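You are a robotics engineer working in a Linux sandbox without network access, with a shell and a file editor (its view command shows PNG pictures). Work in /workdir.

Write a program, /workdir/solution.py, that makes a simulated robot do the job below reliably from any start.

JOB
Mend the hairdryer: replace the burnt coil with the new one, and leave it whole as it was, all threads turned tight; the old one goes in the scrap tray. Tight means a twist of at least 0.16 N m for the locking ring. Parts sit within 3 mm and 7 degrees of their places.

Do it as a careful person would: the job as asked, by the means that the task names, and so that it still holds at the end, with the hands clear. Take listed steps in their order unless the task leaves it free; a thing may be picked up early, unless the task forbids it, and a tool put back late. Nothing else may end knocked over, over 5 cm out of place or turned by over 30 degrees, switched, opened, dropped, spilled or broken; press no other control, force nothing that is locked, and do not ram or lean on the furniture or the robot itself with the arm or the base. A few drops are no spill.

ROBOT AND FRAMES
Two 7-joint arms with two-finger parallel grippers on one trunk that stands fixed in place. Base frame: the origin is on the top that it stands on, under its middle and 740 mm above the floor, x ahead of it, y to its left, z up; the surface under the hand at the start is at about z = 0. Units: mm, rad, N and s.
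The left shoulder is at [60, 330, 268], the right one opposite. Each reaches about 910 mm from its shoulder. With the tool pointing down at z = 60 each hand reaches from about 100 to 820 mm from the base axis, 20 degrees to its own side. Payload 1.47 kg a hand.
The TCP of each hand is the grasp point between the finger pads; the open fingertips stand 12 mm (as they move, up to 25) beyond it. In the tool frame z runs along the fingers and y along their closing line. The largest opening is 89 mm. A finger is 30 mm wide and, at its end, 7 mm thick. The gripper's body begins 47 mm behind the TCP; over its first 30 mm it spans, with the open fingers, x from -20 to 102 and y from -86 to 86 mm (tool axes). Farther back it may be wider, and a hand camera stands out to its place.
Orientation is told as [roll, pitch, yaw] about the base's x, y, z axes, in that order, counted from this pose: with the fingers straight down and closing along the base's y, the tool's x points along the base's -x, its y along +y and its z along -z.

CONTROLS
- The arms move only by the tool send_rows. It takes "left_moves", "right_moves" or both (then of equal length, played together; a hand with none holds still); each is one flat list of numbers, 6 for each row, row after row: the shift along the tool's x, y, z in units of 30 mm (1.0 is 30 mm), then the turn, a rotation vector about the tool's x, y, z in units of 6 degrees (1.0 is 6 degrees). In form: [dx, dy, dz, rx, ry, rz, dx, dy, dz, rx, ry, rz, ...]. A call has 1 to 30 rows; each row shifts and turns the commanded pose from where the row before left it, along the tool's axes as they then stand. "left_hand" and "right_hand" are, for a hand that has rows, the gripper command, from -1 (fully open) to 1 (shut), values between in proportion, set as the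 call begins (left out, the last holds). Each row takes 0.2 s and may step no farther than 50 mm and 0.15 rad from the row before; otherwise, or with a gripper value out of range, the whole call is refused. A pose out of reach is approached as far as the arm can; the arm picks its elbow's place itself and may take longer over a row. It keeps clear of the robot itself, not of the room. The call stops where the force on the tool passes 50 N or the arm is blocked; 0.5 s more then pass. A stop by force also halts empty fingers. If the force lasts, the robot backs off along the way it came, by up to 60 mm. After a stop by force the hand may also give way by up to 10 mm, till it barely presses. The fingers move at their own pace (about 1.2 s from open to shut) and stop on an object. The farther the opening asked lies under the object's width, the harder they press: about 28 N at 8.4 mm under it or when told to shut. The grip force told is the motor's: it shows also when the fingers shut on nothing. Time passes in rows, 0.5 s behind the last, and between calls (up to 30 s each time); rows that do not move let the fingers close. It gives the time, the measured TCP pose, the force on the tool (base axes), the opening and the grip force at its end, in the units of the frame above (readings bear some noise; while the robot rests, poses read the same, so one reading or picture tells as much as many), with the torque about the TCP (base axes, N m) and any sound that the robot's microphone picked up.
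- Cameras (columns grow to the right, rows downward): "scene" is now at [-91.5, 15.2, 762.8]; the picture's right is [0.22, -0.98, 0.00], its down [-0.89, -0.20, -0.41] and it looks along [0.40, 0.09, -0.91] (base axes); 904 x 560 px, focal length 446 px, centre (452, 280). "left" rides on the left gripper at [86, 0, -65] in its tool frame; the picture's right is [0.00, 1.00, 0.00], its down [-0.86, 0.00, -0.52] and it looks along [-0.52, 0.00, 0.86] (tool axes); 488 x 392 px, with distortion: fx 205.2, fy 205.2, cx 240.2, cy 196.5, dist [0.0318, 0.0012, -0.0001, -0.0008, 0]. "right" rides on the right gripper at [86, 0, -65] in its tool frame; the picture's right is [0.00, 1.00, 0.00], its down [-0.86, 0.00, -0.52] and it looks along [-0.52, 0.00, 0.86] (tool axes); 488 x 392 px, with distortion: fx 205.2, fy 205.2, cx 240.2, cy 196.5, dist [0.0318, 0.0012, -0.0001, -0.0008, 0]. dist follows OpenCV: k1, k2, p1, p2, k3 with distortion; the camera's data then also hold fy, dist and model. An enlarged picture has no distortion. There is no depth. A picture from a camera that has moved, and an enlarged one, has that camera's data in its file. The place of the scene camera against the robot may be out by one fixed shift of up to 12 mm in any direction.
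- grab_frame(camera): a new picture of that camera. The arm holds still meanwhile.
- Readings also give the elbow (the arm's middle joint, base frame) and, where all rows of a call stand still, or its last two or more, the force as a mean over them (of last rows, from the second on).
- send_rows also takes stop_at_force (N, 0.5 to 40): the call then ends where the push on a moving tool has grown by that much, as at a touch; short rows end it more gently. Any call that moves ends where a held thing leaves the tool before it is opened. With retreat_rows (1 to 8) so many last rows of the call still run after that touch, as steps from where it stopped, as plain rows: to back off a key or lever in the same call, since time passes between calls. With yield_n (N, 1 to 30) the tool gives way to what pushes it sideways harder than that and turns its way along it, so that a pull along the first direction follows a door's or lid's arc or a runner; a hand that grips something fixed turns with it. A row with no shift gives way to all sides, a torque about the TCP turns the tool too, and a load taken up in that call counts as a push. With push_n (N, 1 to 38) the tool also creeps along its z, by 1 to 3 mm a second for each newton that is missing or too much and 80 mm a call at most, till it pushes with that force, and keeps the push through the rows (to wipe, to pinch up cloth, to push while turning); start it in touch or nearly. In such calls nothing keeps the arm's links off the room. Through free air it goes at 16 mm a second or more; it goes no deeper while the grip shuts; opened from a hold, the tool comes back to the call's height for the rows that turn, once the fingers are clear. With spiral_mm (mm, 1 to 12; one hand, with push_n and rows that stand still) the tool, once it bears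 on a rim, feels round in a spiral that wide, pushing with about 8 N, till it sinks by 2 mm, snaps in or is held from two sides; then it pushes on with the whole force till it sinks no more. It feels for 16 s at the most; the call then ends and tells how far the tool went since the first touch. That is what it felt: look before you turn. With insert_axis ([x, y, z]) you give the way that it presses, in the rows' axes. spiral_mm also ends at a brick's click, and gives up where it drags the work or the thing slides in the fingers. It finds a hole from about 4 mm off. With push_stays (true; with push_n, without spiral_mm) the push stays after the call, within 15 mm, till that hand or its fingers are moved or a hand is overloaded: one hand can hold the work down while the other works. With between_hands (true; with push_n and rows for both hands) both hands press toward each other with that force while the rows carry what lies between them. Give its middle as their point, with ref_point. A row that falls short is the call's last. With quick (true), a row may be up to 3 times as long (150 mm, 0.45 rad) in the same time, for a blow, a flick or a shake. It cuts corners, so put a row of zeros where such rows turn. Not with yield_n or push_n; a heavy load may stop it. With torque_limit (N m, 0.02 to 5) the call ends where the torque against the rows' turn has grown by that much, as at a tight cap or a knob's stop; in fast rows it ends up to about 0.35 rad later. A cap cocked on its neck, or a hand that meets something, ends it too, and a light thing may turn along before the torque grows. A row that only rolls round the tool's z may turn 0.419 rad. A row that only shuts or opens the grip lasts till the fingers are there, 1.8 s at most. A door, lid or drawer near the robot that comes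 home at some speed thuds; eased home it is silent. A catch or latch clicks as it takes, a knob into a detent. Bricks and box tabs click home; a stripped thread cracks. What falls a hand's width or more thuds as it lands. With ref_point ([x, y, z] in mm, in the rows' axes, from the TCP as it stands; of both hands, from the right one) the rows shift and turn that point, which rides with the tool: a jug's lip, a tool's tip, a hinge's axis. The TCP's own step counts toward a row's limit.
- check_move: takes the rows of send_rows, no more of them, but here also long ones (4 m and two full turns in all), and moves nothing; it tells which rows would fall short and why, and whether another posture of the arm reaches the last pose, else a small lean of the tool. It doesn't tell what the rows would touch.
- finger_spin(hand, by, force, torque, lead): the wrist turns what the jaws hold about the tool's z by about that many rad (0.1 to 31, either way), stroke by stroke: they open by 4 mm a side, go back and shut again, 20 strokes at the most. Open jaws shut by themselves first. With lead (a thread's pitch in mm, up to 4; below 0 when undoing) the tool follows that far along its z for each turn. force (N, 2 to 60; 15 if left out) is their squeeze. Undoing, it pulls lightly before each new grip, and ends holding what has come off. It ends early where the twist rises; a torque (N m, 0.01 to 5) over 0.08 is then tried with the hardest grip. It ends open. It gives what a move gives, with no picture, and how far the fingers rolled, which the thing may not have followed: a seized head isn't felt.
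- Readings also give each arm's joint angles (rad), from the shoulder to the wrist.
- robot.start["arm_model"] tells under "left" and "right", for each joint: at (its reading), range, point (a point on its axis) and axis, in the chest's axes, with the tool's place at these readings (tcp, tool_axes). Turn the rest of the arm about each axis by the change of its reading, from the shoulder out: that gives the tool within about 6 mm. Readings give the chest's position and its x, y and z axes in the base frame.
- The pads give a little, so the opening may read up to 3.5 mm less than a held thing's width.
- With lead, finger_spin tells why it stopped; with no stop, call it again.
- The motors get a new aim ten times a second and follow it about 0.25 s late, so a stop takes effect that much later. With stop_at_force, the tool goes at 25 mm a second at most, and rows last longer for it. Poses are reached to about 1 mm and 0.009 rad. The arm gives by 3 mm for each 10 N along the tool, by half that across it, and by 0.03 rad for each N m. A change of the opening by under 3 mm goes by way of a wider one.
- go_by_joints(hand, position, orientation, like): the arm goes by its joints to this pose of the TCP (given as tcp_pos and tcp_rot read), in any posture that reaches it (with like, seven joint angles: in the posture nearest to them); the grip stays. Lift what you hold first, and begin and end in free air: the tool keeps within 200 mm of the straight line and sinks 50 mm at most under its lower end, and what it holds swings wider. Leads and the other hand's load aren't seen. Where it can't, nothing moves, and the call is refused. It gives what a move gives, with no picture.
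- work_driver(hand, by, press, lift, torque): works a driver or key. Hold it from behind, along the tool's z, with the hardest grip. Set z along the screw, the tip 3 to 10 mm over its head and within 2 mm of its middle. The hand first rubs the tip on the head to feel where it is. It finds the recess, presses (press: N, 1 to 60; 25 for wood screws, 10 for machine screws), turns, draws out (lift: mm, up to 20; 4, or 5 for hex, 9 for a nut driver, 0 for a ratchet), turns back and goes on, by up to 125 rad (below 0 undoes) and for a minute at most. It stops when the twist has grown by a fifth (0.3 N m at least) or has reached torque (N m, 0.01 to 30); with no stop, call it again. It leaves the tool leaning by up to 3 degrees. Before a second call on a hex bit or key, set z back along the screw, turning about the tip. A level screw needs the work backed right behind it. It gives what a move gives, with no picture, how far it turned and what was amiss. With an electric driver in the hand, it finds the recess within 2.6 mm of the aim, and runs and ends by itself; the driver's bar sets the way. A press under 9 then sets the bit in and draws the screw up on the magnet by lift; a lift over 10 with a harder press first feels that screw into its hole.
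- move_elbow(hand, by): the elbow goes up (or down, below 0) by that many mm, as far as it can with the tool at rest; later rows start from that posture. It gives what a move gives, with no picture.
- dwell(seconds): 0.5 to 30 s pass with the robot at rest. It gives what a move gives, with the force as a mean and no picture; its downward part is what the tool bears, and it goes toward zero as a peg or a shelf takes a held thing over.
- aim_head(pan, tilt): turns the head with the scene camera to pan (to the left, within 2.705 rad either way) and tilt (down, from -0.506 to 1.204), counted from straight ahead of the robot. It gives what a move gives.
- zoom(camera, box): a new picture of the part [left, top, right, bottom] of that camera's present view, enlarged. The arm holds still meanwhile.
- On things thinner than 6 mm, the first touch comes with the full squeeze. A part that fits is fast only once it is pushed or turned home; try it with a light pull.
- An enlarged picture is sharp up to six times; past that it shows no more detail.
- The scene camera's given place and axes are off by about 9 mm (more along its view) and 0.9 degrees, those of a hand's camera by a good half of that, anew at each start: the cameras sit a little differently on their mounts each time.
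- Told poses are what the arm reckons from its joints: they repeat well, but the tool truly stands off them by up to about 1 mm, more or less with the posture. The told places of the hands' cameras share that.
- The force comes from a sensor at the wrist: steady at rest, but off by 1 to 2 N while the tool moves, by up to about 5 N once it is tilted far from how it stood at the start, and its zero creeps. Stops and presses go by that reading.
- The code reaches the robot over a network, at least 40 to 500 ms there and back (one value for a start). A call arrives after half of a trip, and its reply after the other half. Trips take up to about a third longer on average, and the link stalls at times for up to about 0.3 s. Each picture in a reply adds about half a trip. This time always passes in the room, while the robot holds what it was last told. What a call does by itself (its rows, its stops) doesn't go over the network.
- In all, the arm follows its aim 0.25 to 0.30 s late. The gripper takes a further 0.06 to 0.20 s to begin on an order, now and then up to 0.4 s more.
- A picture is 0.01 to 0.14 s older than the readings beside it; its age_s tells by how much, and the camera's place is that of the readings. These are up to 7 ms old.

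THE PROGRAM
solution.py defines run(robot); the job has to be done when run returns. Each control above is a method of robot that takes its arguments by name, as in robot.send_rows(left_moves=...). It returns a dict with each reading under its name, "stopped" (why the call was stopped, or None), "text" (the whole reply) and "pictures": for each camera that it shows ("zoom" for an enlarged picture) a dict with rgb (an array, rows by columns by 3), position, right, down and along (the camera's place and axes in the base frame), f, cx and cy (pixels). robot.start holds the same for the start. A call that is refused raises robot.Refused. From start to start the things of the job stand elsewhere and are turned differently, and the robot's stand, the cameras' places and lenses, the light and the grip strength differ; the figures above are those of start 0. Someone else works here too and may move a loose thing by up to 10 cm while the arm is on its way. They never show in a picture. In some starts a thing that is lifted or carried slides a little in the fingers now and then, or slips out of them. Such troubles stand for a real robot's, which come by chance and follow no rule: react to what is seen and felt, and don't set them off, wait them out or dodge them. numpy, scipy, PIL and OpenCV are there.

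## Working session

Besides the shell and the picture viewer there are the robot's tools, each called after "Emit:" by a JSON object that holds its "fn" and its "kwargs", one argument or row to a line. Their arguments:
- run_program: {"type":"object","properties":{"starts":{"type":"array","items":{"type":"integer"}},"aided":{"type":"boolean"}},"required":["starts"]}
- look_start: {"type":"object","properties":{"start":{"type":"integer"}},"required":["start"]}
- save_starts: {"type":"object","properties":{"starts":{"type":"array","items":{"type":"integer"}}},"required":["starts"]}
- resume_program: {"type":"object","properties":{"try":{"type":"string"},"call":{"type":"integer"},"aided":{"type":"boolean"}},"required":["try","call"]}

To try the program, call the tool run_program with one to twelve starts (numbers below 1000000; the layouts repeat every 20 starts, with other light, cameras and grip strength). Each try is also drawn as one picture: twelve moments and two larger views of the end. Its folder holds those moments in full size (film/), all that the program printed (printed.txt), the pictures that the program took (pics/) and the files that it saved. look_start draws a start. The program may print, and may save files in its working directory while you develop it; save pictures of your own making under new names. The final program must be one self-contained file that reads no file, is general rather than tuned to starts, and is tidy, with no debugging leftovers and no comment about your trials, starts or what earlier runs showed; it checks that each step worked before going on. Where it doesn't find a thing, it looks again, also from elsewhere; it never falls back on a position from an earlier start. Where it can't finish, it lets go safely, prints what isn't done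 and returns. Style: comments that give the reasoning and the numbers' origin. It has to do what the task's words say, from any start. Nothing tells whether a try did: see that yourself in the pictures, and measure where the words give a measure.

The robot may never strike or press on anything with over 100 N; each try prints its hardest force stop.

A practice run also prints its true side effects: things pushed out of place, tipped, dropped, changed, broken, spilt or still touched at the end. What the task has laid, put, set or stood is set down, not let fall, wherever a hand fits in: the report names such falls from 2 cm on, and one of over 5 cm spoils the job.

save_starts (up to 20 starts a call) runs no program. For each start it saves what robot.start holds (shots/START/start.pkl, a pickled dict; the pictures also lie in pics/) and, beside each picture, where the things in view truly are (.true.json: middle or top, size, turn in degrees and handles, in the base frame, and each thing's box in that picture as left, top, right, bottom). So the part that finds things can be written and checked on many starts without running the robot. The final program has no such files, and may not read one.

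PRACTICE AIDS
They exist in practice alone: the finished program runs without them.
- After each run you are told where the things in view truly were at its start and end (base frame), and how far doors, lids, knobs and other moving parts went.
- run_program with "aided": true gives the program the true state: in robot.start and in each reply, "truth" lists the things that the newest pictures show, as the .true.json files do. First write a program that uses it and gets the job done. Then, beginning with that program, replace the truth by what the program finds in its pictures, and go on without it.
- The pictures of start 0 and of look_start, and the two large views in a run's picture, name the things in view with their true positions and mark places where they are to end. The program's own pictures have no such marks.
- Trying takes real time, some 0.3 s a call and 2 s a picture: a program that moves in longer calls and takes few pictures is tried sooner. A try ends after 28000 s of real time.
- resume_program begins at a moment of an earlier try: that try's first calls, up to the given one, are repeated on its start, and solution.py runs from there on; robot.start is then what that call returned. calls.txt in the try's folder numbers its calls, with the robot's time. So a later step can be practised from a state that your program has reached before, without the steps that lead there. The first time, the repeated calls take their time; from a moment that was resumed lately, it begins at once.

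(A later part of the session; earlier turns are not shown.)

```bash
cd /workdir && cat dev/lg.py; cat dev/wrap.py; cat dev/m.py; ls runs | tail -30; python3 dev/lg.py 032_40 0 400 'shield|motor|fan' | tail -150 | cut -c1-230
```

```text
import sys,re
# lg.py run_start from to [truth-regex]
r,st=sys.argv[1].split('_'); L=open(f'/workdir/runs/{int(r):03d}_start{st}/log.txt').read().split('\n')
a,b=int(sys.argv[2]),int(sys.argv[3]); tr=sys.argv[4] if len(sys.argv)>4 else 'xxx'
last=max(int(m.group(1)) for l in L if (m:=re.match(r'\[(\d+)\]',l)))
if a<0: a+=last
if b<=0: b+=last
n=0
for l in L:
    m=re.match(r'\[(\d+)\]',l)
    if m: n=int(m.group(1))
    if not a<=n<=b: continue
    if l.strip().startswith('truth'):
        if re.search(tr,l): print(re.sub(r'\.0\b','',l.strip()).replace('truth','     ~'))
        continue
    if 'check' in l and 'every row' in l: continue
    l=l.replace('the force on the tool changed by as much as was asked; the commanded pose now lies on the row\'s line, as far along as the tool got','FORCE').replace('(left hand)','').replace("'",'').replace('stop_at_force','saf').replace('left_hand','g').replace('camera: ','')
    l=re.sub(r' T \[[^]]*\]','',l) if '-T' not in sys.argv else l
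    l=re.sub(r', box: \[[^]]*\]','',l)
    print(re.sub(r' +',' ',l)[:420])


# ---- development wrapper (not part of the final file)
import builtins, traceback, sys, time as _time
np.set_printoptions(precision=2, suppress=True, linewidth=200)
_log = open('log.txt', 'w')
def log(*a):
    builtins.print(*a, file=_log); _log.flush()
class Spy:
    def __init__(s, r):
        s._r = r; s.start = r.start; s.Refused = r.Refused; s.n = 0
    def __getattr__(s, name):
        f = getattr(s._r, name)
        def call(**kw):
            who = [fr.name for fr in traceback.extract_stack()[:-1] if fr.name not in ('call', 'follow', 'move', 'run', 'mend', '<genexpr>', 'persist', 'carry', '<module>', 'wrapped', '_run', '<lambda>', '_run_code', '_run_module_as_main', 'run_path', '_run_module_code')][-3:]
            try: r = f(**kw)
            except Exception as e:
                log('REFUSED', name, who, e); raise
            s.n += 1
            o = {k: v for k, v in kw.items() if not k.endswith('_moves')}
            if name == 'check_move':
                log(f'[{s.n}] check', '/'.join(who), r['text'][:160].replace('\n', ' | '))
            elif name in ('zoom', 'grab_frame'):
                log(f'[{s.n}] {name}', '/'.join(who), o)
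                for t in r.get('truth', []) or []:
                    if t['name'] not in ('leaflet', 'jam pot', 'scrap'): log('        truth', t['name'], t.get('centre'), t.get('size'), 'yaw', t.get('yaw'), 'tilt', t.get('tilt'), t.get('foot_top_z'))
            else:
                n = len(kw.get('left_moves', kw.get('right_moves', []))) // 6
                ex = [l for l in r['text'].split('\n') if not l.startswith(('left_', 'right_', 'clock', 'chest', 'head', 'stops so', 'left joints', 'right joints', 'stopped in'))]
                log(f"[{s.n}] {'/'.join(who)} n={n}", {k: (round(v, 2) if isinstance(v, float) else v) for k, v in o.items()} or '', f"t={r['clock']}", np.array(r['left_tcp_pos']), np.degrees(r['left_tcp_rot']).round(1), 'F', r['left_wrist_force'], 'T', r['left_ft_torque'], 'gap', r['left_finger_gap'], r['left_grasp_force'], 'STOP ' + str(r['stopped'])[:200] if r['stopped'] else '', ' | '.join(ex)[:600])
            return r
        return call
def _trace(name):
    f = globals()[name]
    def wrapped(*a, **k):
        h = f(*a, **k)
        if traceback.extract_stack()[-2].name not in ('<genexpr>',): log('      ', name, getattr(a[1], 'shade', a[1]).__name__, f'{h.score:.2f}', h.point, h.angle)
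        return h
    globals()[name] = wrapped
_trace('match'); _trace('match_by_size'); _trace('match_side')
def print(*a):
    log('PRINT', *a); builtins.print(*a)
_run = run
def run(robot):
    try: _run(Spy(robot))
    except Exception:
        log(traceback.format_exc()); raise
import sys,glob,cv2,numpy as np
# m.py cols width run_start:num[,num..] ...   (num<0 counts from the end)
ims=[]; W=int(sys.argv[2]); cols=int(sys.argv[1])
for a in sys.argv[3:]:
    r,ns=a.split(':'); run,st=r.split('_'); d=f'/workdir/runs/{int(run):03d}_start{st}/pics'
    al=sorted(glob.glob(d+'/*.png'))
    for n in ns.split(','):
        fs=al if n=='all' else [al[int(n)]] if int(n)<0 else glob.glob(f'{d}/{int(n):03d}_*.png')
        for f in fs:
            im=cv2.imread(f); im=cv2.resize(im,(W,int(im.shape[0]*W/im.shape[1])),interpolation=cv2.INTER_AREA)
            cv2.putText(im,r+' '+f.split('/')[-1][:-4],(4,16),0,0.5,(0,255,255),1); ims.append(im)
H=max(i.shape[0] for i in ims); ims=[np.pad(i,((0,H-i.shape[0]),(0,0),(0,0))) for i in ims]
while len(ims)%cols: ims.append(ims[0]*0)
cv2.imwrite('/workdir/pics/m.png',np.vstack([np.hstack(ims[k:k+cols]) for k in range(0,len(ims),cols)]))
028_start40
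028_start41
028_start42
028_start43
028_start44
029_start10
029_start2
029_start3
029_start4
030_start13
030_start2
030_start3
030_start6
030_start7
031_start11
031_start2
031_start3
031_start7
031_start8
031_start9
032_start0
032_start2
032_start20
032_start24
032_start30
032_start37
032_start4
032_start40
032_start45
032_start46
[198] zoom line_up/look_for/zoom {left}
 match star_shade 0.71 [350.69 142.64 54. ] 28
[199] fit/take n=1 t=297.1 [350.4 142.6 92.1] [ -0.1 -0.1 177.3] F [0.4, -0.2, 0.3] gap 56.8 0.1 
[200] fit/take n=8 {saf: 5} t=299.5 [351.5 142.3 56.9] [ -0.1 -0.1 177.3] F [0.5, -0.2, 0.4] gap 56.8 0.0 
[201] fit/take/set_gap n=1 {g: 0.51} t=301.2 [351.2 142.5 56.8] [ -0.1 -0.1 177.3] F [0.3, 0.1, 0.5] gap 32.0 24.7 
[202] fit/take n=4 {saf: 12} t=302.8 [350.8 143. 77.4] [ 0. 0. 177.3] F [0.5, 0.2, 0.3] gap 32.0 25.3 
[204] put/approach/go n=13 t=306.4 [314.3 280. 154.1] [ 0.2 0. -166.6] F [0.4, -0.1, -0.2] gap 32.0 25.2 
[206] fit/put/lower n=19 {saf: 4} t=311.1 [314.8 278.6 101.9] [ 0.1 0. -166.6] F [0.3, 0.1, 1.0] gap 32.0 25.1 STOP stopped in row 19 : FORCE 
[207] fit/put/set_gap n=1 {g: -0.28} t=312.7 [314.8 278.6 101.8] [ 0.1 0. -166.6] F [0.5, -0.2, 0.2] gap 56.8 0.1 
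[208] fit/put n=3 t=313.9 [314.4 279.9 145.6] [ 0.2 0.1 -166.6] F [0.3, -0.2, -0.1] gap 56.8 0.1 
[209] zoom stands_at/look_for/zoom {left}
 match star_shade 0.76 [314.07 278.37 99. ] 44
[211] find/hover/go n=8 t=316.8 [433.4 268.5 235.6] [ -0.2 0.1 170.4] F [0.5, -0.2, 0.3] gap 56.8 0.1 
[212] zoom find/look_for/zoom {left}
 match fan_shade 0.58 [433.91 268.57 96. ] 0
[213] fit/line_up/set_gap n=1 {g: -0.46} t=318.2 [433.3 267.3 235.4] [ -0.2 0.2 170.5] F [0.4, -0.3, 0.3] gap 64.8 0.0 
[215] line_up/approach/go n=4 t=320.0 [433.1 268.1 141.6] [ 0. -0.2 170.4] F [0.4, -0.1, 0.4] gap 64.8 0.1 
[217] zoom line_up/look_for/zoom {left}
 match fan_shade 0.67 [433.45 268.06 96. ] 0
[218] fit/take n=1 t=321.3 [432.9 268.1 134.3] [ 0. -0.2 170.5] F [0.4, -0.2, 0.3] gap 64.8 0.0 
[219] fit/take n=16 {saf: 5} t=325.2 [433.7 267.9 58.2] [ 0. -0.1 171. ] F [0.5, -0.1, 0.2] gap 64.8 0.1 
[220] fit/take/set_gap n=1 {g: 0.33} t=326.7 [433.8 267.9 58. ] [ 0. -0.1 171. ] F [0.4, 0.1, 0.3] gap 40.8 27.5 
[221] fit/take n=3 {saf: 12} t=328.1 [433.2 267.9 69.2] [ 0. 0. 170.5] F [0.3, -0.3, -0.8] gap 40.8 27.7 
[222] fit/take n=3 {saf: 12} t=329.4 [433.3 268. 79.8] [ 0. 0. 170.5] F [0.5, -0.1, -0.7] gap 40.4 24.3 
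[224] put/approach/go n=12 t=332.8 [314. 278.9 181.9] [ 0. 0.3 169. ] F [0.5, -0.1, -0.4] gap 40.4 25.8 
[226] fit/put/lower n=27 {saf: 4} t=337.9 [314.6 279. 126.7] [ 0. 0.3 168.5] F [0.3, 0.0, 0.2] gap 40.4 25.9 STOP stopped in row 21 : FORCE 
[227] fit/put/set_gap n=1 {g: -0.46} t=339.4 [314.6 279. 126.7] [ 0. 0.3 168.5] F [0.4, -0.2, 0.1] gap 65.2 0.0 
[228] fit/put n=5 t=341.1 [314.6 279.2 190.8] [ 0.1 -0.1 168.8] F [0.5, -0.2, 0.2] gap 65.2 0.0 
[229] zoom stands_at/look_for/zoom {left}
 match fan_shade 0.66 [318.92 277.87 145. ] 0
PRINT Once more: the motor stack does not stand as it was put.
[230] recover/set_gap n=1 {g: -0.46} t=342.4 [314.6 279. 190.5] [ 0.1 -0.2 168.8] F [0.6, -0.2, 0.3] gap 65.2 0.0 
[232] find/hover/go n=1 t=343.5 [314.6 279. 190.6] [ 0.1 -0.2 168.8] F [0.5, -0.2, 0.3] gap 65.2 0.1 
[233] zoom find/look_for/zoom {left}
 match fan_shade 0.68 [318.84 277.87 145. ] 0
[234] fit/line_up/set_gap n=1 {g: -0.46} t=344.8 [314.6 279.1 190.5] [ 0.1 -0.2 168.8] F [0.5, -0.1, 0.3] gap 65.2 0.1 
[236] line_up/approach/go n=2 t=346.2 [319. 277.9 190.7] [ 0.1 -0.2 168.8] F [0.4, -0.1, 0.1] gap 65.2 0.1 
[238] zoom line_up/look_for/zoom {left}
 match fan_shade 0.64 [318.96 278.18 145. ] 0
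[239] fit/take n=1 t=347.5 [319.3 277.9 182.9] [ 0.1 -0.2 168.7] F [0.5, -0.1, 0.2] gap 65.2 0.1 
[240] fit/take n=16 {saf: 5} t=351.4 [319.1 278.2 107.3] [ -0.1 0.2 168.7] F [0.4, -0.3, 0.2] gap 65.2 0.1 
[241] fit/take/set_gap n=1 {g: 0.33} t=353.2 [319.1 278.2 107.5] [ 0. 0.2 168.8] F [0.4, -0.2, 0.3] gap 40.0 23.2 
[242] fit/take n=3 {saf: 12} t=354.5 [319. 278. 119.2] [ -0.1 0.2 168.8] F [0.4, -0.1, -0.7] gap 40.0 23.7 
[243] fit/take n=3 {saf: 12} t=355.8 [319. 278.1 131.6] [ 0.1 -0.1 168.3] F [0.3, -0.2, -0.6] gap 40.0 24.4 
[244] fit/take n=3 {saf: 12} t=357.2 [319.5 278.7 143.2] [ 0.1 0. 168.8] F [0.4, -0.4, -0.5] gap 40.0 23.4 
[245] fit/take n=3 {saf: 12} t=358.5 [319.1 278.5 155. ] [ 0.1 -0.1 168.8] F [0.5, -0.4, -0.5] gap 40.0 23.5 
[246] fit/take n=3 {saf: 12} t=359.8 [319.4 277.9 167.1] [ -0.1 0. 168.6] F [0.2, -0.1, -0.4] gap 40.0 23.2 
[247] fit/take n=3 {saf: 12} t=361.1 [319. 277.7 179.3] [ -0.1 0. 168.6] F [0.3, -0.2, -0.4] gap 40.0 23.7 
[249] put/approach/go n=3 t=362.6 [313.7 278.9 181.6] [ -0.1 0. 168.6] F [0.4, -0.3, -0.4] gap 40.0 23.5 
[251] fit/put/lower n=27 {saf: 4} t=369.1 [315.2 279.2 107.4] [ -0.1 0. 168.5] F [0.1, -0.3, 0.6] gap 40.0 23.1 STOP stopped in row 27 : FORCE 
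[252] fit/put/set_gap n=1 {g: -0.46} t=370.6 [315.2 279.1 107.4] [ -0.1 0. 168.5] F [0.5, -0.3, 0.1] gap 64.8 0.1 
[253] fit/put n=6 t=372.5 [313.6 279.3 191.1] [ -0.1 0.1 168.6] F [0.2, -0.2, -0.1] gap 64.8 0.0 
[254] zoom stands_at/look_for/zoom {left}
 match fan_shade 0.65 [314.5 278.98 145. ] 0
[256] find/hover/go n=6 t=374.9 [345.8 395. 217.4] [ 0. 0.1 -167.2] F [0.5, -0.4, 0.1] gap 64.8 0.1 
[257] zoom find/look_for/zoom {left}
 match grille_shade 0.83 [345.82 395.21 78. ] 0
[258] fit/line_up/set_gap n=1 {g: -0.66} t=376.5 [345.7 394.6 217.3] [ 0. 0.1 -167.3] F [0.3, -0.3, 0.3] gap 73.6 0.1 
[260] line_up/approach/go n=4 t=378.3 [345.8 394.7 124. ] [ 0. -0.3 -167.3] F [0.2, -0.3, 0.2] gap 73.6 0.0 
[262] zoom line_up/look_for/zoom {left}
 match grille_shade 0.85 [346.06 394.75 78. ] 0
[263] fit/take n=1 t=379.7 [345.6 394.6 116.3] [ 0. -0.2 -167.3] F [0.3, -0.3, 0.2] gap 73.6 0.0 
[264] fit/take n=11 {saf: 5} t=382.6 [346.2 394.9 64.8] [ 0. 0. -167.] F [0.3, -0.4, 0.3] gap 73.6 0.0 
[265] fit/take/set_gap n=1 {g: 0.12} t=384.1 [346.2 394.9 65. ] [ 0. 0. -167.] F [0.2, -0.1, 0.5] gap 50.0 27.8 
[266] fit/take n=8 {saf: 12} t=386.4 [345.7 394.6 104.6] [ 0. 0. -167.] F [0.0, -0.3, -0.7] gap 50.0 27.8 
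[268] put/approach/go n=14 t=390.2 [314.4 279.3 253. ] [ 0.1 -0.1 168.8] F [0.4, -0.4, -0.2] gap 50.0 27.9 
[270] fit/put/lower n=30 {saf: 4} t=397.0 [314.5 279.4 170.9] [ 0. 0.3 168.9] F [0.6, -0.3, -0.3] gap 50.0 27.6 STOP stopped in row 30 : FORCE 
[271] put/lower/feel_for_hole n=2 {push_n: 6, spiral_mm: 4} t=416.7 [314.1 279.4 139.7] [ 0. 0.5 172.6] F [-0.5, -1.4, 5.5] gap 49.6 27.9 the left tool went since the first touch: [-1.1, 0.3, -0.4]
[272] fit/put/lower n=2 {saf: 4} t=418.0 [314. 279.9 139.7] [ 0.1 0.5 172.6] F [0.6, 0.0, 1.3] gap 49.6 26.7 STOP stopped in row 2 : FORCE 
[273] fit/put/set_gap n=1 {g: -0.66} t=419.5 [313.9 279.9 139.6] [ 0.1 0.5 172.6] F [0.5, -0.3, 0.4] gap 73.6 0.1 
[274] fit/put n=4 t=421.0 [314.2 279. 199.1] [ -0.4 -0.1 168.4] F [0.3, -0.4, 0.1] gap 73.6 0.1 
[275] zoom stands_at/look_for/zoom {left}
 match grille_shade 0.82 [313.92 279.78 153. ] 0
[277] head_looks/travel/go n=13 t=424.8 [370.5 400.3 349.8] [ -0.2 0. -135. ] F [0.3, -0.4, 0.4] gap 73.6 0.0 
[278] close_up/look_round/head_looks n=0 {pan: 0.22, tilt: 1.15} t=426.0 [370.4 400.1 349.8] [ -0.2 0.1 -135.1] F [0.4, -0.3, 0.3] gap 73.6 0.0 
[279] grab_frame look_round/head_looks/picture {scene}
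 match leaflet_shade 0.85 [358.68 14.91 0. ] 324
[280] zoom close_up/look_round/zoom {scene}
 match star_shade 0.13 [358.75 559.5 54. ] 40
[281] do_up/take_stance/set_gap n=1 {g: -0.71} t=428.1 [370.4 400. 349.6] [ -0.2 0. -135.1] F [0.5, -0.2, 0.2] gap 75.6 0.0 
[284] take_stance/travel/go n=12 t=431.6 [314.4 279. 198.3] [ -0.3 0.1 -115.1] F [0.4, -0.4, 0.3] gap 75.6 0.0 
[285] close_up/do_up/take_stance n=7 t=433.7 [361. 378.5 167.6] [ 0.2 -52.3 -115.2] F [0.5, 0.2, -0.4] gap 75.6 0.0 
[286] close_up/do_up/take_stance n=3 t=435.0 [330.8 313.8 113.8] [ 0.2 -52.3 -115.3] F [0.3, 0.1, 0.2] gap 75.6 0.1 
[287] close_up/do_up/take_stance n=9 {saf: 10} t=437.5 [317.1 285.6 88.8] [ -0.3 -51.9 -114.8] F [0.4, 0.1, 0.1] gap 75.6 0.0 
[288] turn_in/open_and_swing/swing n=7 t=439.6 [311.7 286. 88.2] [ -0.3 -52.1 -69.6] F [0.5, -0.1, 0.0] gap 75.6 0.0 
[289] turn_in/close/set_gap n=1 {g: -0.26} t=440.9 [312. 286.2 88.3] [ -0.2 -52.1 -69.6] F [0.4, 0.1, 0.3] gap 61.6 14.4 
[290] do_up/turn_in/swing n=13 {torque_limit: 0.3} t=445.0 [321.6 281.8 87.8] [ -0.1 -52. -159.8] F [0.8, 0.9, 0.3] gap 61.6 14.0 
[291] turn_in/open_and_swing/set_gap n=1 {g: -0.66} t=447.1 [321.5 281.6 88. ] [ -0.1 -52. -159.8] F [0.0, 0.1, 0.3] gap 73.6 0.1 
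[292] turn_in/open_and_swing/swing n=13 t=450.5 [312.3 286.2 87.9] [ 0.4 -51.9 -70.3] F [0.5, -0.2, -0.1] gap 73.6 0.1 
[293] turn_in/close/set_gap n=1 {g: -0.26} t=451.8 [311.9 285.9 87.8] [ 0.4 -51.9 -70.3] F [-0.7, -0.7, 0.3] gap 61.6 13.3 
[294] do_up/turn_in/swing n=13 {torque_limit: 0.3} t=455.9 [321.4 281.6 87.1] [ 0.4 -51.9 -160.1] F [0.6, 0.9, 0.3] gap 61.6 14.4 
[295] turn_in/open_and_swing/set_gap n=1 {g: -0.66} t=458.0 [321.2 281.5 87.6] [ 0.4 -51.9 -160.2] F [0.1, -0.2, 0.4] gap 73.6 0.0 
[296] turn_in/open_and_swing/swing n=13 t=461.4 [312.2 285.6 87.1] [ -0.3 -52. -69.5] F [0.6, -0.1, -0.1] gap 73.6 0.0 
[297] turn_in/close/set_gap n=1 {g: -0.26} t=462.9 [312.2 285.6 87.2] [ -0.3 -52. -69.6] F [0.4, 0.1, 0.3] gap 61.6 14.1 
[298] do_up/turn_in/swing n=13 {torque_limit: 0.3} t=467.0 [321.3 281.8 86.3] [ -0.4 -51.9 -159.6] F [2.1, 0.3, -2.7] gap 61.2 13.9 
[299] turn_in/open_and_swing/set_gap n=1 {g: -0.66} t=469.1 [321.1 281.7 87.4] [ -0.3 -51.9 -159.7] F [0.2, -0.2, 0.4] gap 73.6 0.1 
[300] turn_in/open_and_swing/swing n=13 t=472.4 [312. 286.5 87.2] [ -0.1 -52. -70. ] F [0.5, -0.2, -0.2] gap 73.6 0.0 
[301] turn_in/close/set_gap n=1 {g: -0.26} t=473.8 [311.8 286.5 87.1] [ 0. -51.9 -70. ] F [-0.5, -0.2, 0.2] gap 61.6 14.2 
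[302] do_up/turn_in/swing n=13 {torque_limit: 0.3} t=477.2 [322. 282. 86.3] [ 0. -51.9 -160.2] F [0.4, 0.5, 0.5] gap 61.6 14.0 
[303] turn_in/open_and_swing/set_gap n=1 {g: -0.66} t=478.5 [322. 282. 86.3] [ 0. -51.9 -160.1] F [0.1, 0.0, 0.5] gap 73.6 0.1 
[304] turn_in/open_and_swing/swing n=13 t=481.8 [311.8 286.3 85.9] [ -0.2 -51.9 -70. ] F [0.5, -0.4, 0.0] gap 73.6 0.0 
[305] turn_in/close/set_gap n=1 {g: -0.26} t=483.1 [311.8 286.5 86. ] [ -0.2 -51.9 -70. ] F [0.3, 0.1, 0.4] gap 61.2 13.7 
[306] do_up/turn_in/swing n=13 {torque_limit: 0.3} t=487.2 [321.9 281.9 85.3] [ -0.2 -51.8 -159.9] F [1.0, 0.9, 0.3] gap 61.2 13.6 
[307] turn_in/open_and_swing/set_gap n=1 {g: -0.66} t=489.3 [321. 281.8 85.9] [ -0.2 -51.8 -159.8] F [0.3, -0.1, 0.4] gap 73.6 0.1 
[308] turn_in/open_and_swing/swing n=13 t=492.6 [312.7 286.7 86. ] [ 0. -52. -69.9] F [0.4, -0.2, -0.1] gap 73.6 0.1 
[309] turn_in/close/set_gap n=1 {g: -0.26} t=493.9 [311.9 286.3 86. ] [ -0.1 -52. -69.9] F [-1.0, -0.8, 0.4] gap 61.2 13.8 
[310] do_up/turn_in/swing n=13 {torque_limit: 0.3} t=497.2 [321.8 281.9 85.2] [ -0.1 -51.9 -160. ] F [2.5, 0.1, 0.4] gap 61.2 14.3 
[311] turn_in/open_and_swing/set_gap n=1 {g: -0.66} t=498.6 [320.8 281.9 85.4] [ -0.1 -51.8 -160. ] F [0.0, -0.1, 0.4] gap 73.6 0.1 
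[312] turn_in/open_and_swing/swing n=13 t=501.9 [311.9 286.2 84.6] [ 0.1 -51.9 -70.2] F [0.6, -0.1, 0.0] gap 73.6 0.1 
[313] turn_in/close/set_gap n=1 {g: -0.26} t=503.2 [311.9 286.3 84.6] [ 0.2 -51.9 -70.3] F [1.1, 0.4, 0.3] gap 61.2 14.4 
[314] do_up/turn_in/swing n=13 {torque_limit: 0.3} t=506.5 [321.5 281.5 84.1] [ 0.3 -51.8 -160.4] F [-0.8, 1.0, 0.7] gap 61.2 14.1 
[315] turn_in/open_and_swing/set_gap n=1 {g: -0.66} t=507.9 [321.5 281.6 84.1] [ 0.3 -51.8 -160.3] F [0.0, 0.0, 0.5] gap 73.6 0.0 
[316] turn_in/open_and_swing/swing n=13 t=511.3 [312. 286.4 84.1] [ -0.2 -52. -69.9] F [0.4, -0.2, 0.0] gap 73.6 0.1 
[317] turn_in/close/set_gap n=1 {g: -0.26} t=512.6 [312. 286.4 84.2] [ -0.1 -52. -70. ] F [0.4, 0.0, 0.5] gap 61.2 13.4 
[318] do_up/turn_in/swing n=13 {torque_limit: 0.3} t=515.9 [321.9 281.9 83.9] [ -0.1 -51.8 -160. ] F [-0.1, 0.5, 0.8] gap 61.2 14.4 
[319] turn_in/open_and_swing/set_gap n=1 {g: -0.66} t=517.2 [321.9 281.9 83.9] [ -0.1 -51.8 -160. ] F [-0.1, -0.1, 0.4] gap 73.6 0.1 
[320] turn_in/open_and_swing/swing n=13 t=520.5 [311.9 286.6 83.1] [ 0.1 -52. -70. ] F [0.5, -0.2, -0.1] gap 73.6 0.1 
[321] turn_in/close/set_gap n=1 {g: -0.26} t=522.0 [311.8 286.4 83.7] [ 0.2 -51.9 -70.1] F [0.2, 0.2, 0.2] gap 61.2 14.1 
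[322] do_up/turn_in/swing n=13 {torque_limit: 0.3} t=525.4 [322. 282.1 83.1] [ 0.2 -51.7 -160.2] F [2.3, 0.5, 0.3] gap 61.2 14.0 
[323] turn_in/open_and_swing/set_gap n=1 {g: -0.66} t=526.7 [321.2 282. 83.5] [ 0.3 -51.7 -160.2] F [0.0, -0.2, 0.4] gap 73.6 0.1 
[324] turn_in/open_and_swing/swing n=13 t=530.0 [311.9 286.3 83. ] [ 0.1 -52.1 -69.9] F [0.4, 0.0, -0.2] gap 73.6 0.0 
[325] turn_in/close/set_gap n=1 {g: -0.26} t=531.3 [312. 286.3 83.1] [ 0.1 -52.1 -69.9] F [0.0, -0.3, 0.5] gap 61.2 13.8 
[326] do_up/turn_in/swing n=13 {torque_limit: 0.3} t=534.8 [321.7 282. 82.2] [ 0.3 -51.9 -160.4] F [1.4, 0.4, 0.5] gap 61.2 14.2 
[327] turn_in/open_and_swing/set_gap n=1 {g: -0.66} t=536.2 [321.2 281.7 82.8] [ 0.3 -51.9 -160.4] F [0.2, -0.1, 0.5] gap 73.6 0.0 
[328] turn_in/open_and_swing/swing n=13 t=539.5 [312. 286.2 82.4] [ 0.1 -52.1 -70.2] F [0.7, -0.3, -0.1] gap 73.6 0.1 
[329] turn_in/close/set_gap n=1 {g: -0.26} t=540.8 [311.8 286.5 82.4] [ 0. -52. -69.8] F [1.0, 0.2, 0.2] gap 61.6 13.3 
[330] do_up/turn_in/swing n=13 {torque_limit: 0.3} t=544.2 [321.8 281.9 81.6] [ 0. -51.8 -160. ] F [2.6, 0.1, 0.6] gap 61.6 14.2 
[331] turn_in/open_and_swing/set_gap n=1 {g: -0.66} t=545.5 [320.8 281.8 81.6] [ 0. -51.8 -160.2] F [0.2, -0.1, 0.5] gap 73.6 0.0 
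[332] turn_in/open_and_swing/swing n=13 t=548.8 [311.3 286. 81.3] [ 0.1 -51.9 -70.1] F [0.3, -0.3, 0.2] gap 73.6 0.1 
[333] turn_in/close/set_gap n=1 {g: -0.26} t=550.1 [311.9 286.3 82.3] [ 0.2 -51.9 -70. ] F [0.2, -0.7, 0.9] gap 61.6 13.8 
[334] do_up/turn_in/swing n=30 {torque_limit: 0.3} t=557.6 [320.9 281.7 81.5] [ 0.2 -52.1 -159.5] F [-2.9, 2.8, 1.6] gap 61.2 13.8 
[335] turn_in/open_and_swing/set_gap n=1 {g: -0.66} t=559.4 [320.9 281.7 81.5] [ 0.2 -52.1 -159.6] F [0.0, 0.0, 0.4] gap 73.6 0.0 
[336] turn_in/open_and_swing/swing n=13 t=562.7 [312. 285.9 81.2] [ -0.1 -52.1 -69.6] F [0.4, -0.4, 0.1] gap 73.6 0.0 
[337] turn_in/close/set_gap n=1 {g: -0.26} t=564.0 [311.9 286. 81.2] [ -0.2 -52.1 -69.7] F [-0.5, -0.2, 0.2] gap 61.2 13.7 
[338] do_up/turn_in/swing n=30 {torque_limit: 0.3} t=565.8 [313. 285.6 81.3] [ 0. -52. -77.9] F [0.0, -0.4, -0.1] gap 60.4 12.6 STOP stopped in row 4 : the torque grew by the amount asked; the commanded pose is now the measured on
[339] twist_home/open_and_swing/set_gap n=1 {g: -0.66} t=567.2 [312.9 285.6 81.3] [ -0.1 -52. -77.3] F [0.6, -0.3, -0.1] gap 74.0 0.0 
[340] twist_home/open_and_swing/swing n=4 t=568.7 [316.4 286.7 80.1] [ -0.2 -51.9 -99.4] F [0.4, -0.2, 0.0] gap 74.0 0.0 
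[341] twist_home/close/set_gap n=1 {g: -0.24} t=570.5 [315.9 286.7 80.3] [ -0.3 -51.9 -99.4] F [-0.2, 0.0, 0.3] gap 60.4 16.3 
[342] turn_in/twist_home/swing n=1 t=571.4 [315.9 286.6 80.3] [ -0.4 -51.9 -99.6] F [-2.0, 2.1, 0.4] gap 60.4 16.9 
[343] turn_in/twist_home/swing n=1 t=572.3 [315.9 286.3 80.3] [ -0.3 -51.9 -100.3] F [-1.3, -0.6, 0.7] gap 60.4 16.9 
[344] leave/open_and_swing/set_gap n=1 {g: -0.66} t=573.6 [316.1 286.2 80.3] [ -0.2 -51.9 -101.4] F [0.2, -0.1, 0.0] gap 74.0 0.0 
[345] leave/open_and_swing/swing n=2 t=574.8 [317.4 285.5 80.4] [ 0.1 -51.8 -114.8] F [0.2, -0.3, 0.2] gap 74.0 0.0 
[346] close_up/do_up/leave n=6 t=576.7 [360.5 379.4 160.4] [ 0. -51.8 -114.7] F [0.0, -0.1, 0.2] gap 74.0 0.0 
[347] close_up/do_up/leave n=7 t=578.9 [314.4 279.4 219.1] [ 0. -0.1 -114.8] F [0.4, -0.4, 0.4] gap 74.0 0.1 
[348] zoom stands_at/look_for/zoom {left}
 match grille_shade 0.86 [314.12 279.68 153. ] 0
PRINT The locking ring took a twist of 0.66 N m.
[350] close_up/travel/go n=10 t=582.1 [370.5 400.5 349.9] [ -0.1 -0.3 -134.9] F [0.4, -0.4, 0.3] gap 74.0 0.1 
PRINT The hairdryer is mended, and the burnt coil is in the scrap tray.
```

```bash
cd /workdir && python3 dev/lg.py 032_37 0 400 | grep -n "PRINT" | head; python3 dev/lg.py 032_37 0 400 | grep -B22 -A22 -m1 "PRINT" | cut -c1-250; cat runs/032_start37/printed.txt; ls runs/032_start37 runs/032_start37/pics | head -60
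```

```text
127:PRINT Once more: the motor stack slipped from the fingers.
243:PRINT Stopped: the motor stack is not to be seen anywhere.
244:PRINT Not done: take out fan, motor and heat shield; put the burnt coil in the scrap tray; fit the new coil; put back heat shield, motor and fan; put on the rear shell; tighten the locking ring.
[105] put/approach/go n=16 t=186.5 [328.1 282.3 107.7] [ 0.1 0.1 -175.1] F [0.0, -0.1, 0.0] gap 49.3 26.1 
[107] set_aside/put/lower n=16 {saf: 4} t=190.6 [328.7 282.6 65. ] [ 0.1 0. -175.1] F [-0.6, 0.1, 1.0] gap 49.3 26.2 STOP stopped in row 16 : FORCE 
[108] set_aside/put/set_gap n=1 {g: -0.66} t=191.8 [328.7 282.6 65. ] [ 0.1 0. -175.1] F [-0.3, -0.1, 0.3] gap 74.4 0.1 
[109] set_aside/put n=4 t=193.3 [327.8 282.6 124.5] [ 0.1 0.1 -175.1] F [-0.1, 0.0, 0.4] gap 74.4 0.0 
[110] zoom stands_at/look_for/zoom {left}
 match grille_shade 0.87 [329.01 283.1 78. ] 0
[112] find/hover/go n=9 t=196.0 [279. 173.2 190.6] [ -0.4 -0.3 144.4] F [0.1, 0.1, 0.5] gap 74.4 0.0 
[113] zoom find/look_for/zoom {left}
 match fan_shade 0.69 [279.25 173.7 145. ] 0
[114] set_aside/line_up/set_gap n=1 {g: -0.46} t=197.4 [279. 173.2 190.6] [ -0.4 -0.2 144.5] F [-0.1, 0.0, 0.5] gap 65.1 0.0 
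[116] line_up/approach/go n=1 t=198.3 [279. 173.1 190.6] [ 0. 0.2 144.5] F [-0.2, 0.0, 0.5] gap 65.1 0.0 
[118] zoom line_up/look_for/zoom {left}
 match fan_shade 0.66 [279.27 173.52 145. ] 0
[119] set_aside/take n=1 t=199.4 [278.5 173.4 182.9] [ 0. -0.1 144.5] F [-0.4, 0.2, 0.3] gap 65.1 0.0 
[120] set_aside/take n=16 {saf: 5} t=203.3 [279.2 173.6 107.2] [ 0. 0. 144.6] F [0.1, -0.1, 0.4] gap 65.1 0.0 
[121] set_aside/take/set_gap n=1 {g: 0.33} t=204.7 [279.2 173.7 107.2] [ 0. 0. 144.6] F [0.0, 0.1, 0.5] gap 40.3 25.5 
[122] set_aside/take n=3 {saf: 12} t=206.0 [278.8 173.1 119.5] [ 0. 0. 144.5] F [-0.2, -0.1, -0.6] gap 40.3 25.7 
[123] set_aside/take n=3 {saf: 12} t=207.2 [279.1 173.8 130.7] [ 0. 0. 144.6] F [0.1, 0.0, -0.4] gap 40.3 26.7 
[124] set_aside/take n=3 {saf: 12} t=208.4 [279.5 173.6 143.2] [ 0. 0. 144.6] F [0.1, 0.0, -0.2] gap 40.3 25.8 
[125] set_aside/take n=3 {saf: 12} t=209.7 [279.3 173.5 155.4] [ 0. 0. 144.5] F [0.2, 0.1, 0.1] gap 40.3 26.0 
[126] set_aside/take n=3 {saf: 12} t=210.9 [280.1 173.1 166.7] [ 0. 0. 144.6] F [0.2, 0.0, -0.4] gap 40.3 25.9 
[127] set_aside/take n=3 {saf: 12} t=212.2 [279.5 173.8 179. ] [ 0. 0. 144.6] F [-0.1, 0.0, 0.5] gap 30.4 0.0 
PRINT Once more: the motor stack slipped from the fingers.
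[128] recover/set_gap n=1 {g: -0.46} t=213.6 [279.5 173.7 179. ] [ 0. 0. 144.6] F [0.1, 0.3, 0.3] gap 65.1 0.1 
[130] find/hover/go n=2 t=214.8 [279. 173. 191.] [ 0. 0. 144.2] F [0.3, -0.1, 0.2] gap 65.1 0.0 
[131] zoom find/look_for/zoom {left}
 match fan_shade 0.23 [276.89 178.94 145. ] 0
[133] find/hover/go n=3 t=216.3 [279.1 173.6 235.8] [ 0. 0.1 144.1] F [0.0, 0.1, 0.6] gap 65.1 0.0 
[134] zoom find/look_for/zoom {left}
 match fan_shade 0.23 [334.45 164.16 96. ] 0
[136] head_looks/travel/go n=15 t=220.3 [370. 399.6 349.8] [ -0.1 0. -134.9] F [0.0, 0.2, 0.2] gap 65.1 0.0 
[137] find/places/head_looks n=0 {pan: 0.22, tilt: 1.15} t=221.4 [370.1 399.5 349.9] [ -0.1 0. -135. ] F [-0.1, -0.1, 0.3] gap 65.1 0.1 
[138] grab_frame places/head_looks/picture {scene}
[139] zoom places/scan_for/zoom {scene}
 match fan_shade 0.27 [134.2 87.93 96. ] 0
[140] zoom places/scan_for/zoom {scene}
 match fan_shade 0.43 [308.29 191.63 96. ] 0
[141] zoom places/scan_for/zoom {scene}
 match fan_shade 0.24 [645.2 146.55 96. ] 0
[142] zoom places/scan_for/zoom {scene}
 match fan_shade 0.18 [ 91.01 279.13 96. ] 0
[143] zoom places/scan_for/zoom {scene}
 match fan_shade 0.24 [281.53 443.96 96. ] 0
[144] zoom places/scan_for/zoom {scene}
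 match fan_shade 0.08 [591.36 347.84 96. ] 0
Once more: the motor stack slipped from the fingers.
Stopped: the motor stack is not to be seen anywhere.
Not done: take out fan, motor and heat shield; put the burnt coil in the scrap tray; fit the new coil; put back heat shield, motor and fan; put on the rear shell; tighten the locking ring.
runs/032_start37:
calls.txt
film
film.png
log.txt
pics
printed.txt
solution.py

runs/032_start37/pics:
000_left.json
000_left.png
000_right.json
000_right.png
000_scene.json
000_scene.png
009_scene.json
009_scene.png
010_zoom.json
010_zoom.png
014_zoom.json
014_zoom.png
017_zoom.json
017_zoom.png
021_zoom.json
021_zoom.png
025_scene.json
025_scene.png
026_zoom.json
026_zoom.png
027_zoom.json
027_zoom.png
110_scene.json
110_scene.png
111_zoom.json
111_zoom.png
112_zoom.json
112_zoom.png
115_zoom.json
115_zoom.png
120_zoom.json
120_zoom.png
133_zoom.json
133_zoom.png
136_zoom.json
136_zoom.png
142_zoom.json
142_zoom.png
156_zoom.json
156_zoom.png
159_zoom.json
159_zoom.png
164_scene.json
164_scene.png
165_zoom.json
165_zoom.png
166_zoom.json
166_zoom.png
167_zoom.json
167_zoom.pngException ignored on flushing sys.stdout:
BrokenPipeError: [Errno 32] Broken pipe
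```

```bash
cd /workdir && python3 dev/lg.py 032_2 0 400 | grep -B22 -A32 -m1 "PRINT" | cut -c1-250; cat runs/032_start2/printed.txt; ls runs/032_start40/pics | tail -30
```

```text
[107] set_aside/take n=22 {saf: 12} t=201.6 [420.8 244.1 250.6] [ 0. 0. 166.7] F [0.1, 0.1, -0.6] gap 50.0 27.7 
[109] put/approach/go n=15 t=205.5 [471.9 353. 107.5] [ 0. 0. -177.2] F [0.2, -0.3, -0.7] gap 50.0 27.7 
[111] set_aside/put/lower n=16 {saf: 4} t=209.7 [472.3 352.4 64.8] [ 0. -0.1 -176.7] F [-0.3, 0.0, 0.4] gap 50.0 27.9 STOP stopped in row 16 : FORCE 
[112] set_aside/put/set_gap n=1 {g: -0.66} t=211.0 [471.7 352.5 64.9] [ 0. -0.1 -176.7] F [0.0, 0.1, 0.0] gap 74.0 0.1 
[113] set_aside/put n=4 t=212.5 [470.4 353.3 124.1] [ 0. 0. -176.7] F [0.0, -0.1, -0.2] gap 74.0 0.0 
[114] zoom stands_at/look_for/zoom {left}
 match grille_shade 0.84 [471.95 352.79 78. ] 0
[116] find/hover/go n=7 t=215.0 [419.9 244. 191.5] [ -0.1 0.3 166.4] F [0.2, -0.3, 0.1] gap 74.0 0.2 
[117] zoom find/look_for/zoom {left}
 match fan_shade 0.76 [420.37 244.1 145. ] 0
[118] set_aside/line_up/set_gap n=1 {g: -0.46} t=216.4 [419.9 244.4 191.3] [ 0. 0.3 166.4] F [0.2, -0.1, 0.2] gap 64.8 0.1 
[120] line_up/approach/go n=1 t=217.5 [419.7 244.5 191.1] [ 0.2 -0.2 166.4] F [0.4, -0.3, 0.3] gap 64.8 0.0 
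[122] zoom line_up/look_for/zoom {left}
 match fan_shade 0.76 [420.45 244.12 145. ] 0
[123] set_aside/take n=1 t=218.8 [420.7 244.2 183.1] [ 0.1 0. 166.5] F [0.1, 0.5, 0.7] gap 64.8 0.0 
[124] set_aside/take n=16 {saf: 5} t=222.7 [420.3 244. 106.9] [ 0. 0.2 166.4] F [0.1, -0.2, 0.0] gap 64.8 0.0 
[125] set_aside/take/set_gap n=1 {g: 0.33} t=224.2 [420.2 244. 107. ] [ 0. 0.2 166.4] F [0.0, 0.2, 0.3] gap 40.8 27.5 
[126] set_aside/take n=3 {saf: 12} t=225.5 [420.5 244.2 119.7] [ 0. 0.2 166.4] F [0.1, -0.1, -0.4] gap 40.8 28.0 
[127] set_aside/take n=3 {saf: 12} t=226.8 [420. 244.2 131.3] [ 0. 0.2 166.9] F [0.5, -0.1, -0.6] gap 40.8 27.6 
[128] set_aside/take n=3 {saf: 12} t=228.1 [420.7 243.5 143. ] [ 0. 0.2 166.9] F [0.3, -0.1, -0.6] gap 40.8 27.8 
[129] set_aside/take n=3 {saf: 12} t=229.3 [420.5 244.4 155. ] [ 0.2 -0.3 166.4] F [0.1, -0.1, -0.8] gap 40.8 27.8 
[130] set_aside/take n=3 {saf: 12} t=230.6 [420.7 244.4 167.5] [ 0.2 -0.2 166.4] F [0.2, -0.3, 0.1] gap 38.0 20.4 
PRINT Once more: the motor stack slipped from the fingers.
[131] recover n=20 {saf: 4} t=231.8 [420.4 244. 165.1] [ 0. 0.2 166.4] F [0.1, -0.2, 0.6] gap 38.0 27.5 STOP stopped in row 3 : FORCE 
[132] recover/feel_for_hole n=2 {push_n: 4, spiral_mm: 2} t=249.1 [419.7 244.5 164.5] [ -0.2 0.2 165.8] F [-0.5, -0.5, 3.0] gap 38.0 27.4 the left tool went since the first touch: [-1.4, 0.6, -0.2]
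[133] recover/lower_and_open n=30 {saf: 4} t=250.3 [420.1 244.2 164.6] [ -0.1 0. 166.5] F [-0.5, -0.3, 1.5] gap 38.0 27.9 STOP stopped in row 3 : FORCE 
[134] recover/lower_and_open/set_gap n=1 {g: -0.39} t=251.8 [420.2 244.3 164.6] [ -0.1 0. 166.5] F [0.0, -0.4, 0.1] gap 62.0 0.0 
[135] recover/lower_and_open n=5 t=253.5 [419.8 244.9 235. ] [ -0.1 0.1 166.5] F [-0.1, 0.1, -0.3] gap 62.0 0.1 
[136] recover/set_gap n=1 {g: -0.46} t=254.9 [419.9 244.9 234.8] [ -0.1 0.1 166.5] F [0.1, -0.3, 0.2] gap 64.8 0.1 
[138] find/hover/go n=2 t=256.2 [420.4 244.6 191.2] [ 0.4 0.1 167. ] F [0.0, -0.4, 0.6] gap 64.8 0.1 
[139] zoom find/look_for/zoom {left}
 match fan_shade 0.75 [422.21 243.45 145. ] 0
[140] set_aside/line_up/set_gap n=1 {g: -0.46} t=257.3 [420.2 244.6 191.3] [ 0.4 0.1 167. ] F [0.0, -0.3, 0.0] gap 64.8 0.0 
[142] line_up/approach/go n=2 t=258.6 [422.2 242.9 190.8] [ -0.1 -0.1 166.5] F [0.0, 0.1, 0.1] gap 64.8 0.0 
[144] zoom line_up/look_for/zoom {left}
 match fan_shade 0.74 [422.87 243.46 145. ] 0
[145] set_aside/take n=1 t=259.9 [422.7 244. 183.4] [ -0.1 -0.1 166.5] F [0.2, -0.4, 0.7] gap 64.8 0.1 
[146] set_aside/take n=16 {saf: 5} t=263.8 [422.6 243.2 106.5] [ -0.1 -0.2 166.5] F [0.3, -0.2, 0.2] gap 64.8 0.1 
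[147] set_aside/take/set_gap n=1 {g: 0.33} t=265.3 [422.5 242.9 106.8] [ 0.2 0. 166.5] F [-0.1, -0.2, 0.5] gap 40.8 27.9 
[148] set_aside/take n=3 {saf: 12} t=266.6 [422.7 243.2 118.8] [ 0.2 0. 166.5] F [0.3, -0.4, -1.0] gap 40.8 27.9 
[149] set_aside/take n=3 {saf: 12} t=267.9 [423.2 243.5 131.3] [ 0.2 -0.1 166.5] F [-0.7, -0.4, -0.7] gap 40.8 27.9 
[150] set_aside/take n=3 {saf: 12} t=269.2 [423. 243.4 143.1] [ 0.2 0. 166.5] F [0.4, -0.5, -0.5] gap 40.8 28.2 
[151] set_aside/take n=3 {saf: 12} t=270.5 [422.8 243.7 155.3] [ 0.2 0. 166.5] F [0.4, -0.1, -0.9] gap 40.8 28.3 
[152] set_aside/take n=3 {saf: 12} t=271.8 [422.5 243.7 167.3] [ 0.2 0. 166.5] F [-0.1, -0.4, -0.8] gap 40.8 27.9 
[153] set_aside/take n=3 {saf: 12} t=273.1 [423.1 243.7 178.8] [ -0.1 0.1 166.8] F [0.2, -0.3, -0.8] gap 40.8 27.9 
[155] put/approach/go n=23 t=278.6 [351.7 342.3 82.7] [ 0.1 0.1 -117.7] F [0.2, -0.1, -1.0] gap 40.8 28.3 
[157] set_aside/put/lower n=10 {saf: 4} t=281.6 [351.7 342.3 57.9] [ 0.2 0.1 -117.7] F [-0.4, 0.0, 0.1] gap 40.8 27.5 STOP stopped in row 10 : FORCE 
[158] set_aside/put/set_gap n=1 {g: -0.46} t=283.0 [351.7 342.3 57.8] [ 0.2 0.1 -117.2] F [-0.1, -0.3, 0.2] gap 64.8 0.0 
[159] set_aside/put n=6 t=284.9 [352. 342. 141.5] [ 0. 0. -117.3] F [0.1, -0.1, 0.0] gap 64.8 0.1 
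[160] zoom stands_at/look_for/zoom {left}
 match fan_shade 0.72 [351.24 342.41 96. ] 0
[162] find_tray/hover/go n=19 t=289.9 [309.4 22.1 219.7] [ 0. 0. 129.] F [0.2, -0.1, 0.3] gap 64.8 0.0 
[163] grab_frame scrap/find_tray/picture {left}
[165] find/hover/go n=11 t=293.2 [421. 244.9 144.5] [ 0. -0.3 166.9] F [-0.2, -0.5, 0.2] gap 64.8 0.0 
[166] zoom find/look_for/zoom {left}
Once more: the motor stack slipped from the fingers.
The locking ring took a twist of 0.41 N m.
The hairdryer is mended, and the burnt coil is in the scrap tray.
223_zoom.json
223_zoom.png
228_zoom.json
228_zoom.png
240_zoom.json
240_zoom.png
244_zoom.json
244_zoom.png
249_zoom.json
249_zoom.png
262_zoom.json
262_zoom.png
266_zoom.json
266_zoom.png
271_zoom.json
271_zoom.png
288_zoom.json
288_zoom.png
292_zoom.json
292_zoom.png
297_zoom.json
297_zoom.png
312_zoom.json
312_zoom.png
316_scene.json
316_scene.png
317_zoom.json
317_zoom.png
390_zoom.json
390_zoom.pngTraceback (most recent call last):
  File "/workdir/dev/lg.py", line 20, in <module>
    print(re.sub(r' +',' ',l)[:420])
    ~~~~~^^^^^^^^^^^^^^^^^^^^^^^^^^^
BrokenPipeError: [Errno 32] Broken pipe
```

```bash
cd /workdir && python3 dev/m.py 3 520 32_37:142,156,159 32_40:244,249,262 && ls runs/032_start40/pics/*.png | tr '\n' ' ' | sed 's#runs/032_start40/pics/##g'
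```

```text
000_left.png 000_right.png 000_scene.png 010_scene.png 011_zoom.png 015_zoom.png 018_zoom.png 022_zoom.png 026_scene.png 027_zoom.png 028_zoom.png 108_scene.png 109_zoom.png 110_zoom.png 113_zoom.png 118_zoom.png 131_zoom.png 134_zoom.png 140_zoom.png 158_zoom.png 161_left.png 164_zoom.png 170_zoom.png 182_zoom.png 185_left.png 188_zoom.png 191_zoom.png 209_zoom.png 223_zoom.png 228_zoom.png 240_zoom.png 244_zoom.png 249_zoom.png 262_zoom.png 266_zoom.png 271_zoom.png 288_zoom.png 292_zoom.png 297_zoom.png 312_zoom.png 316_scene.png 317_zoom.png 390_zoom.png 
```

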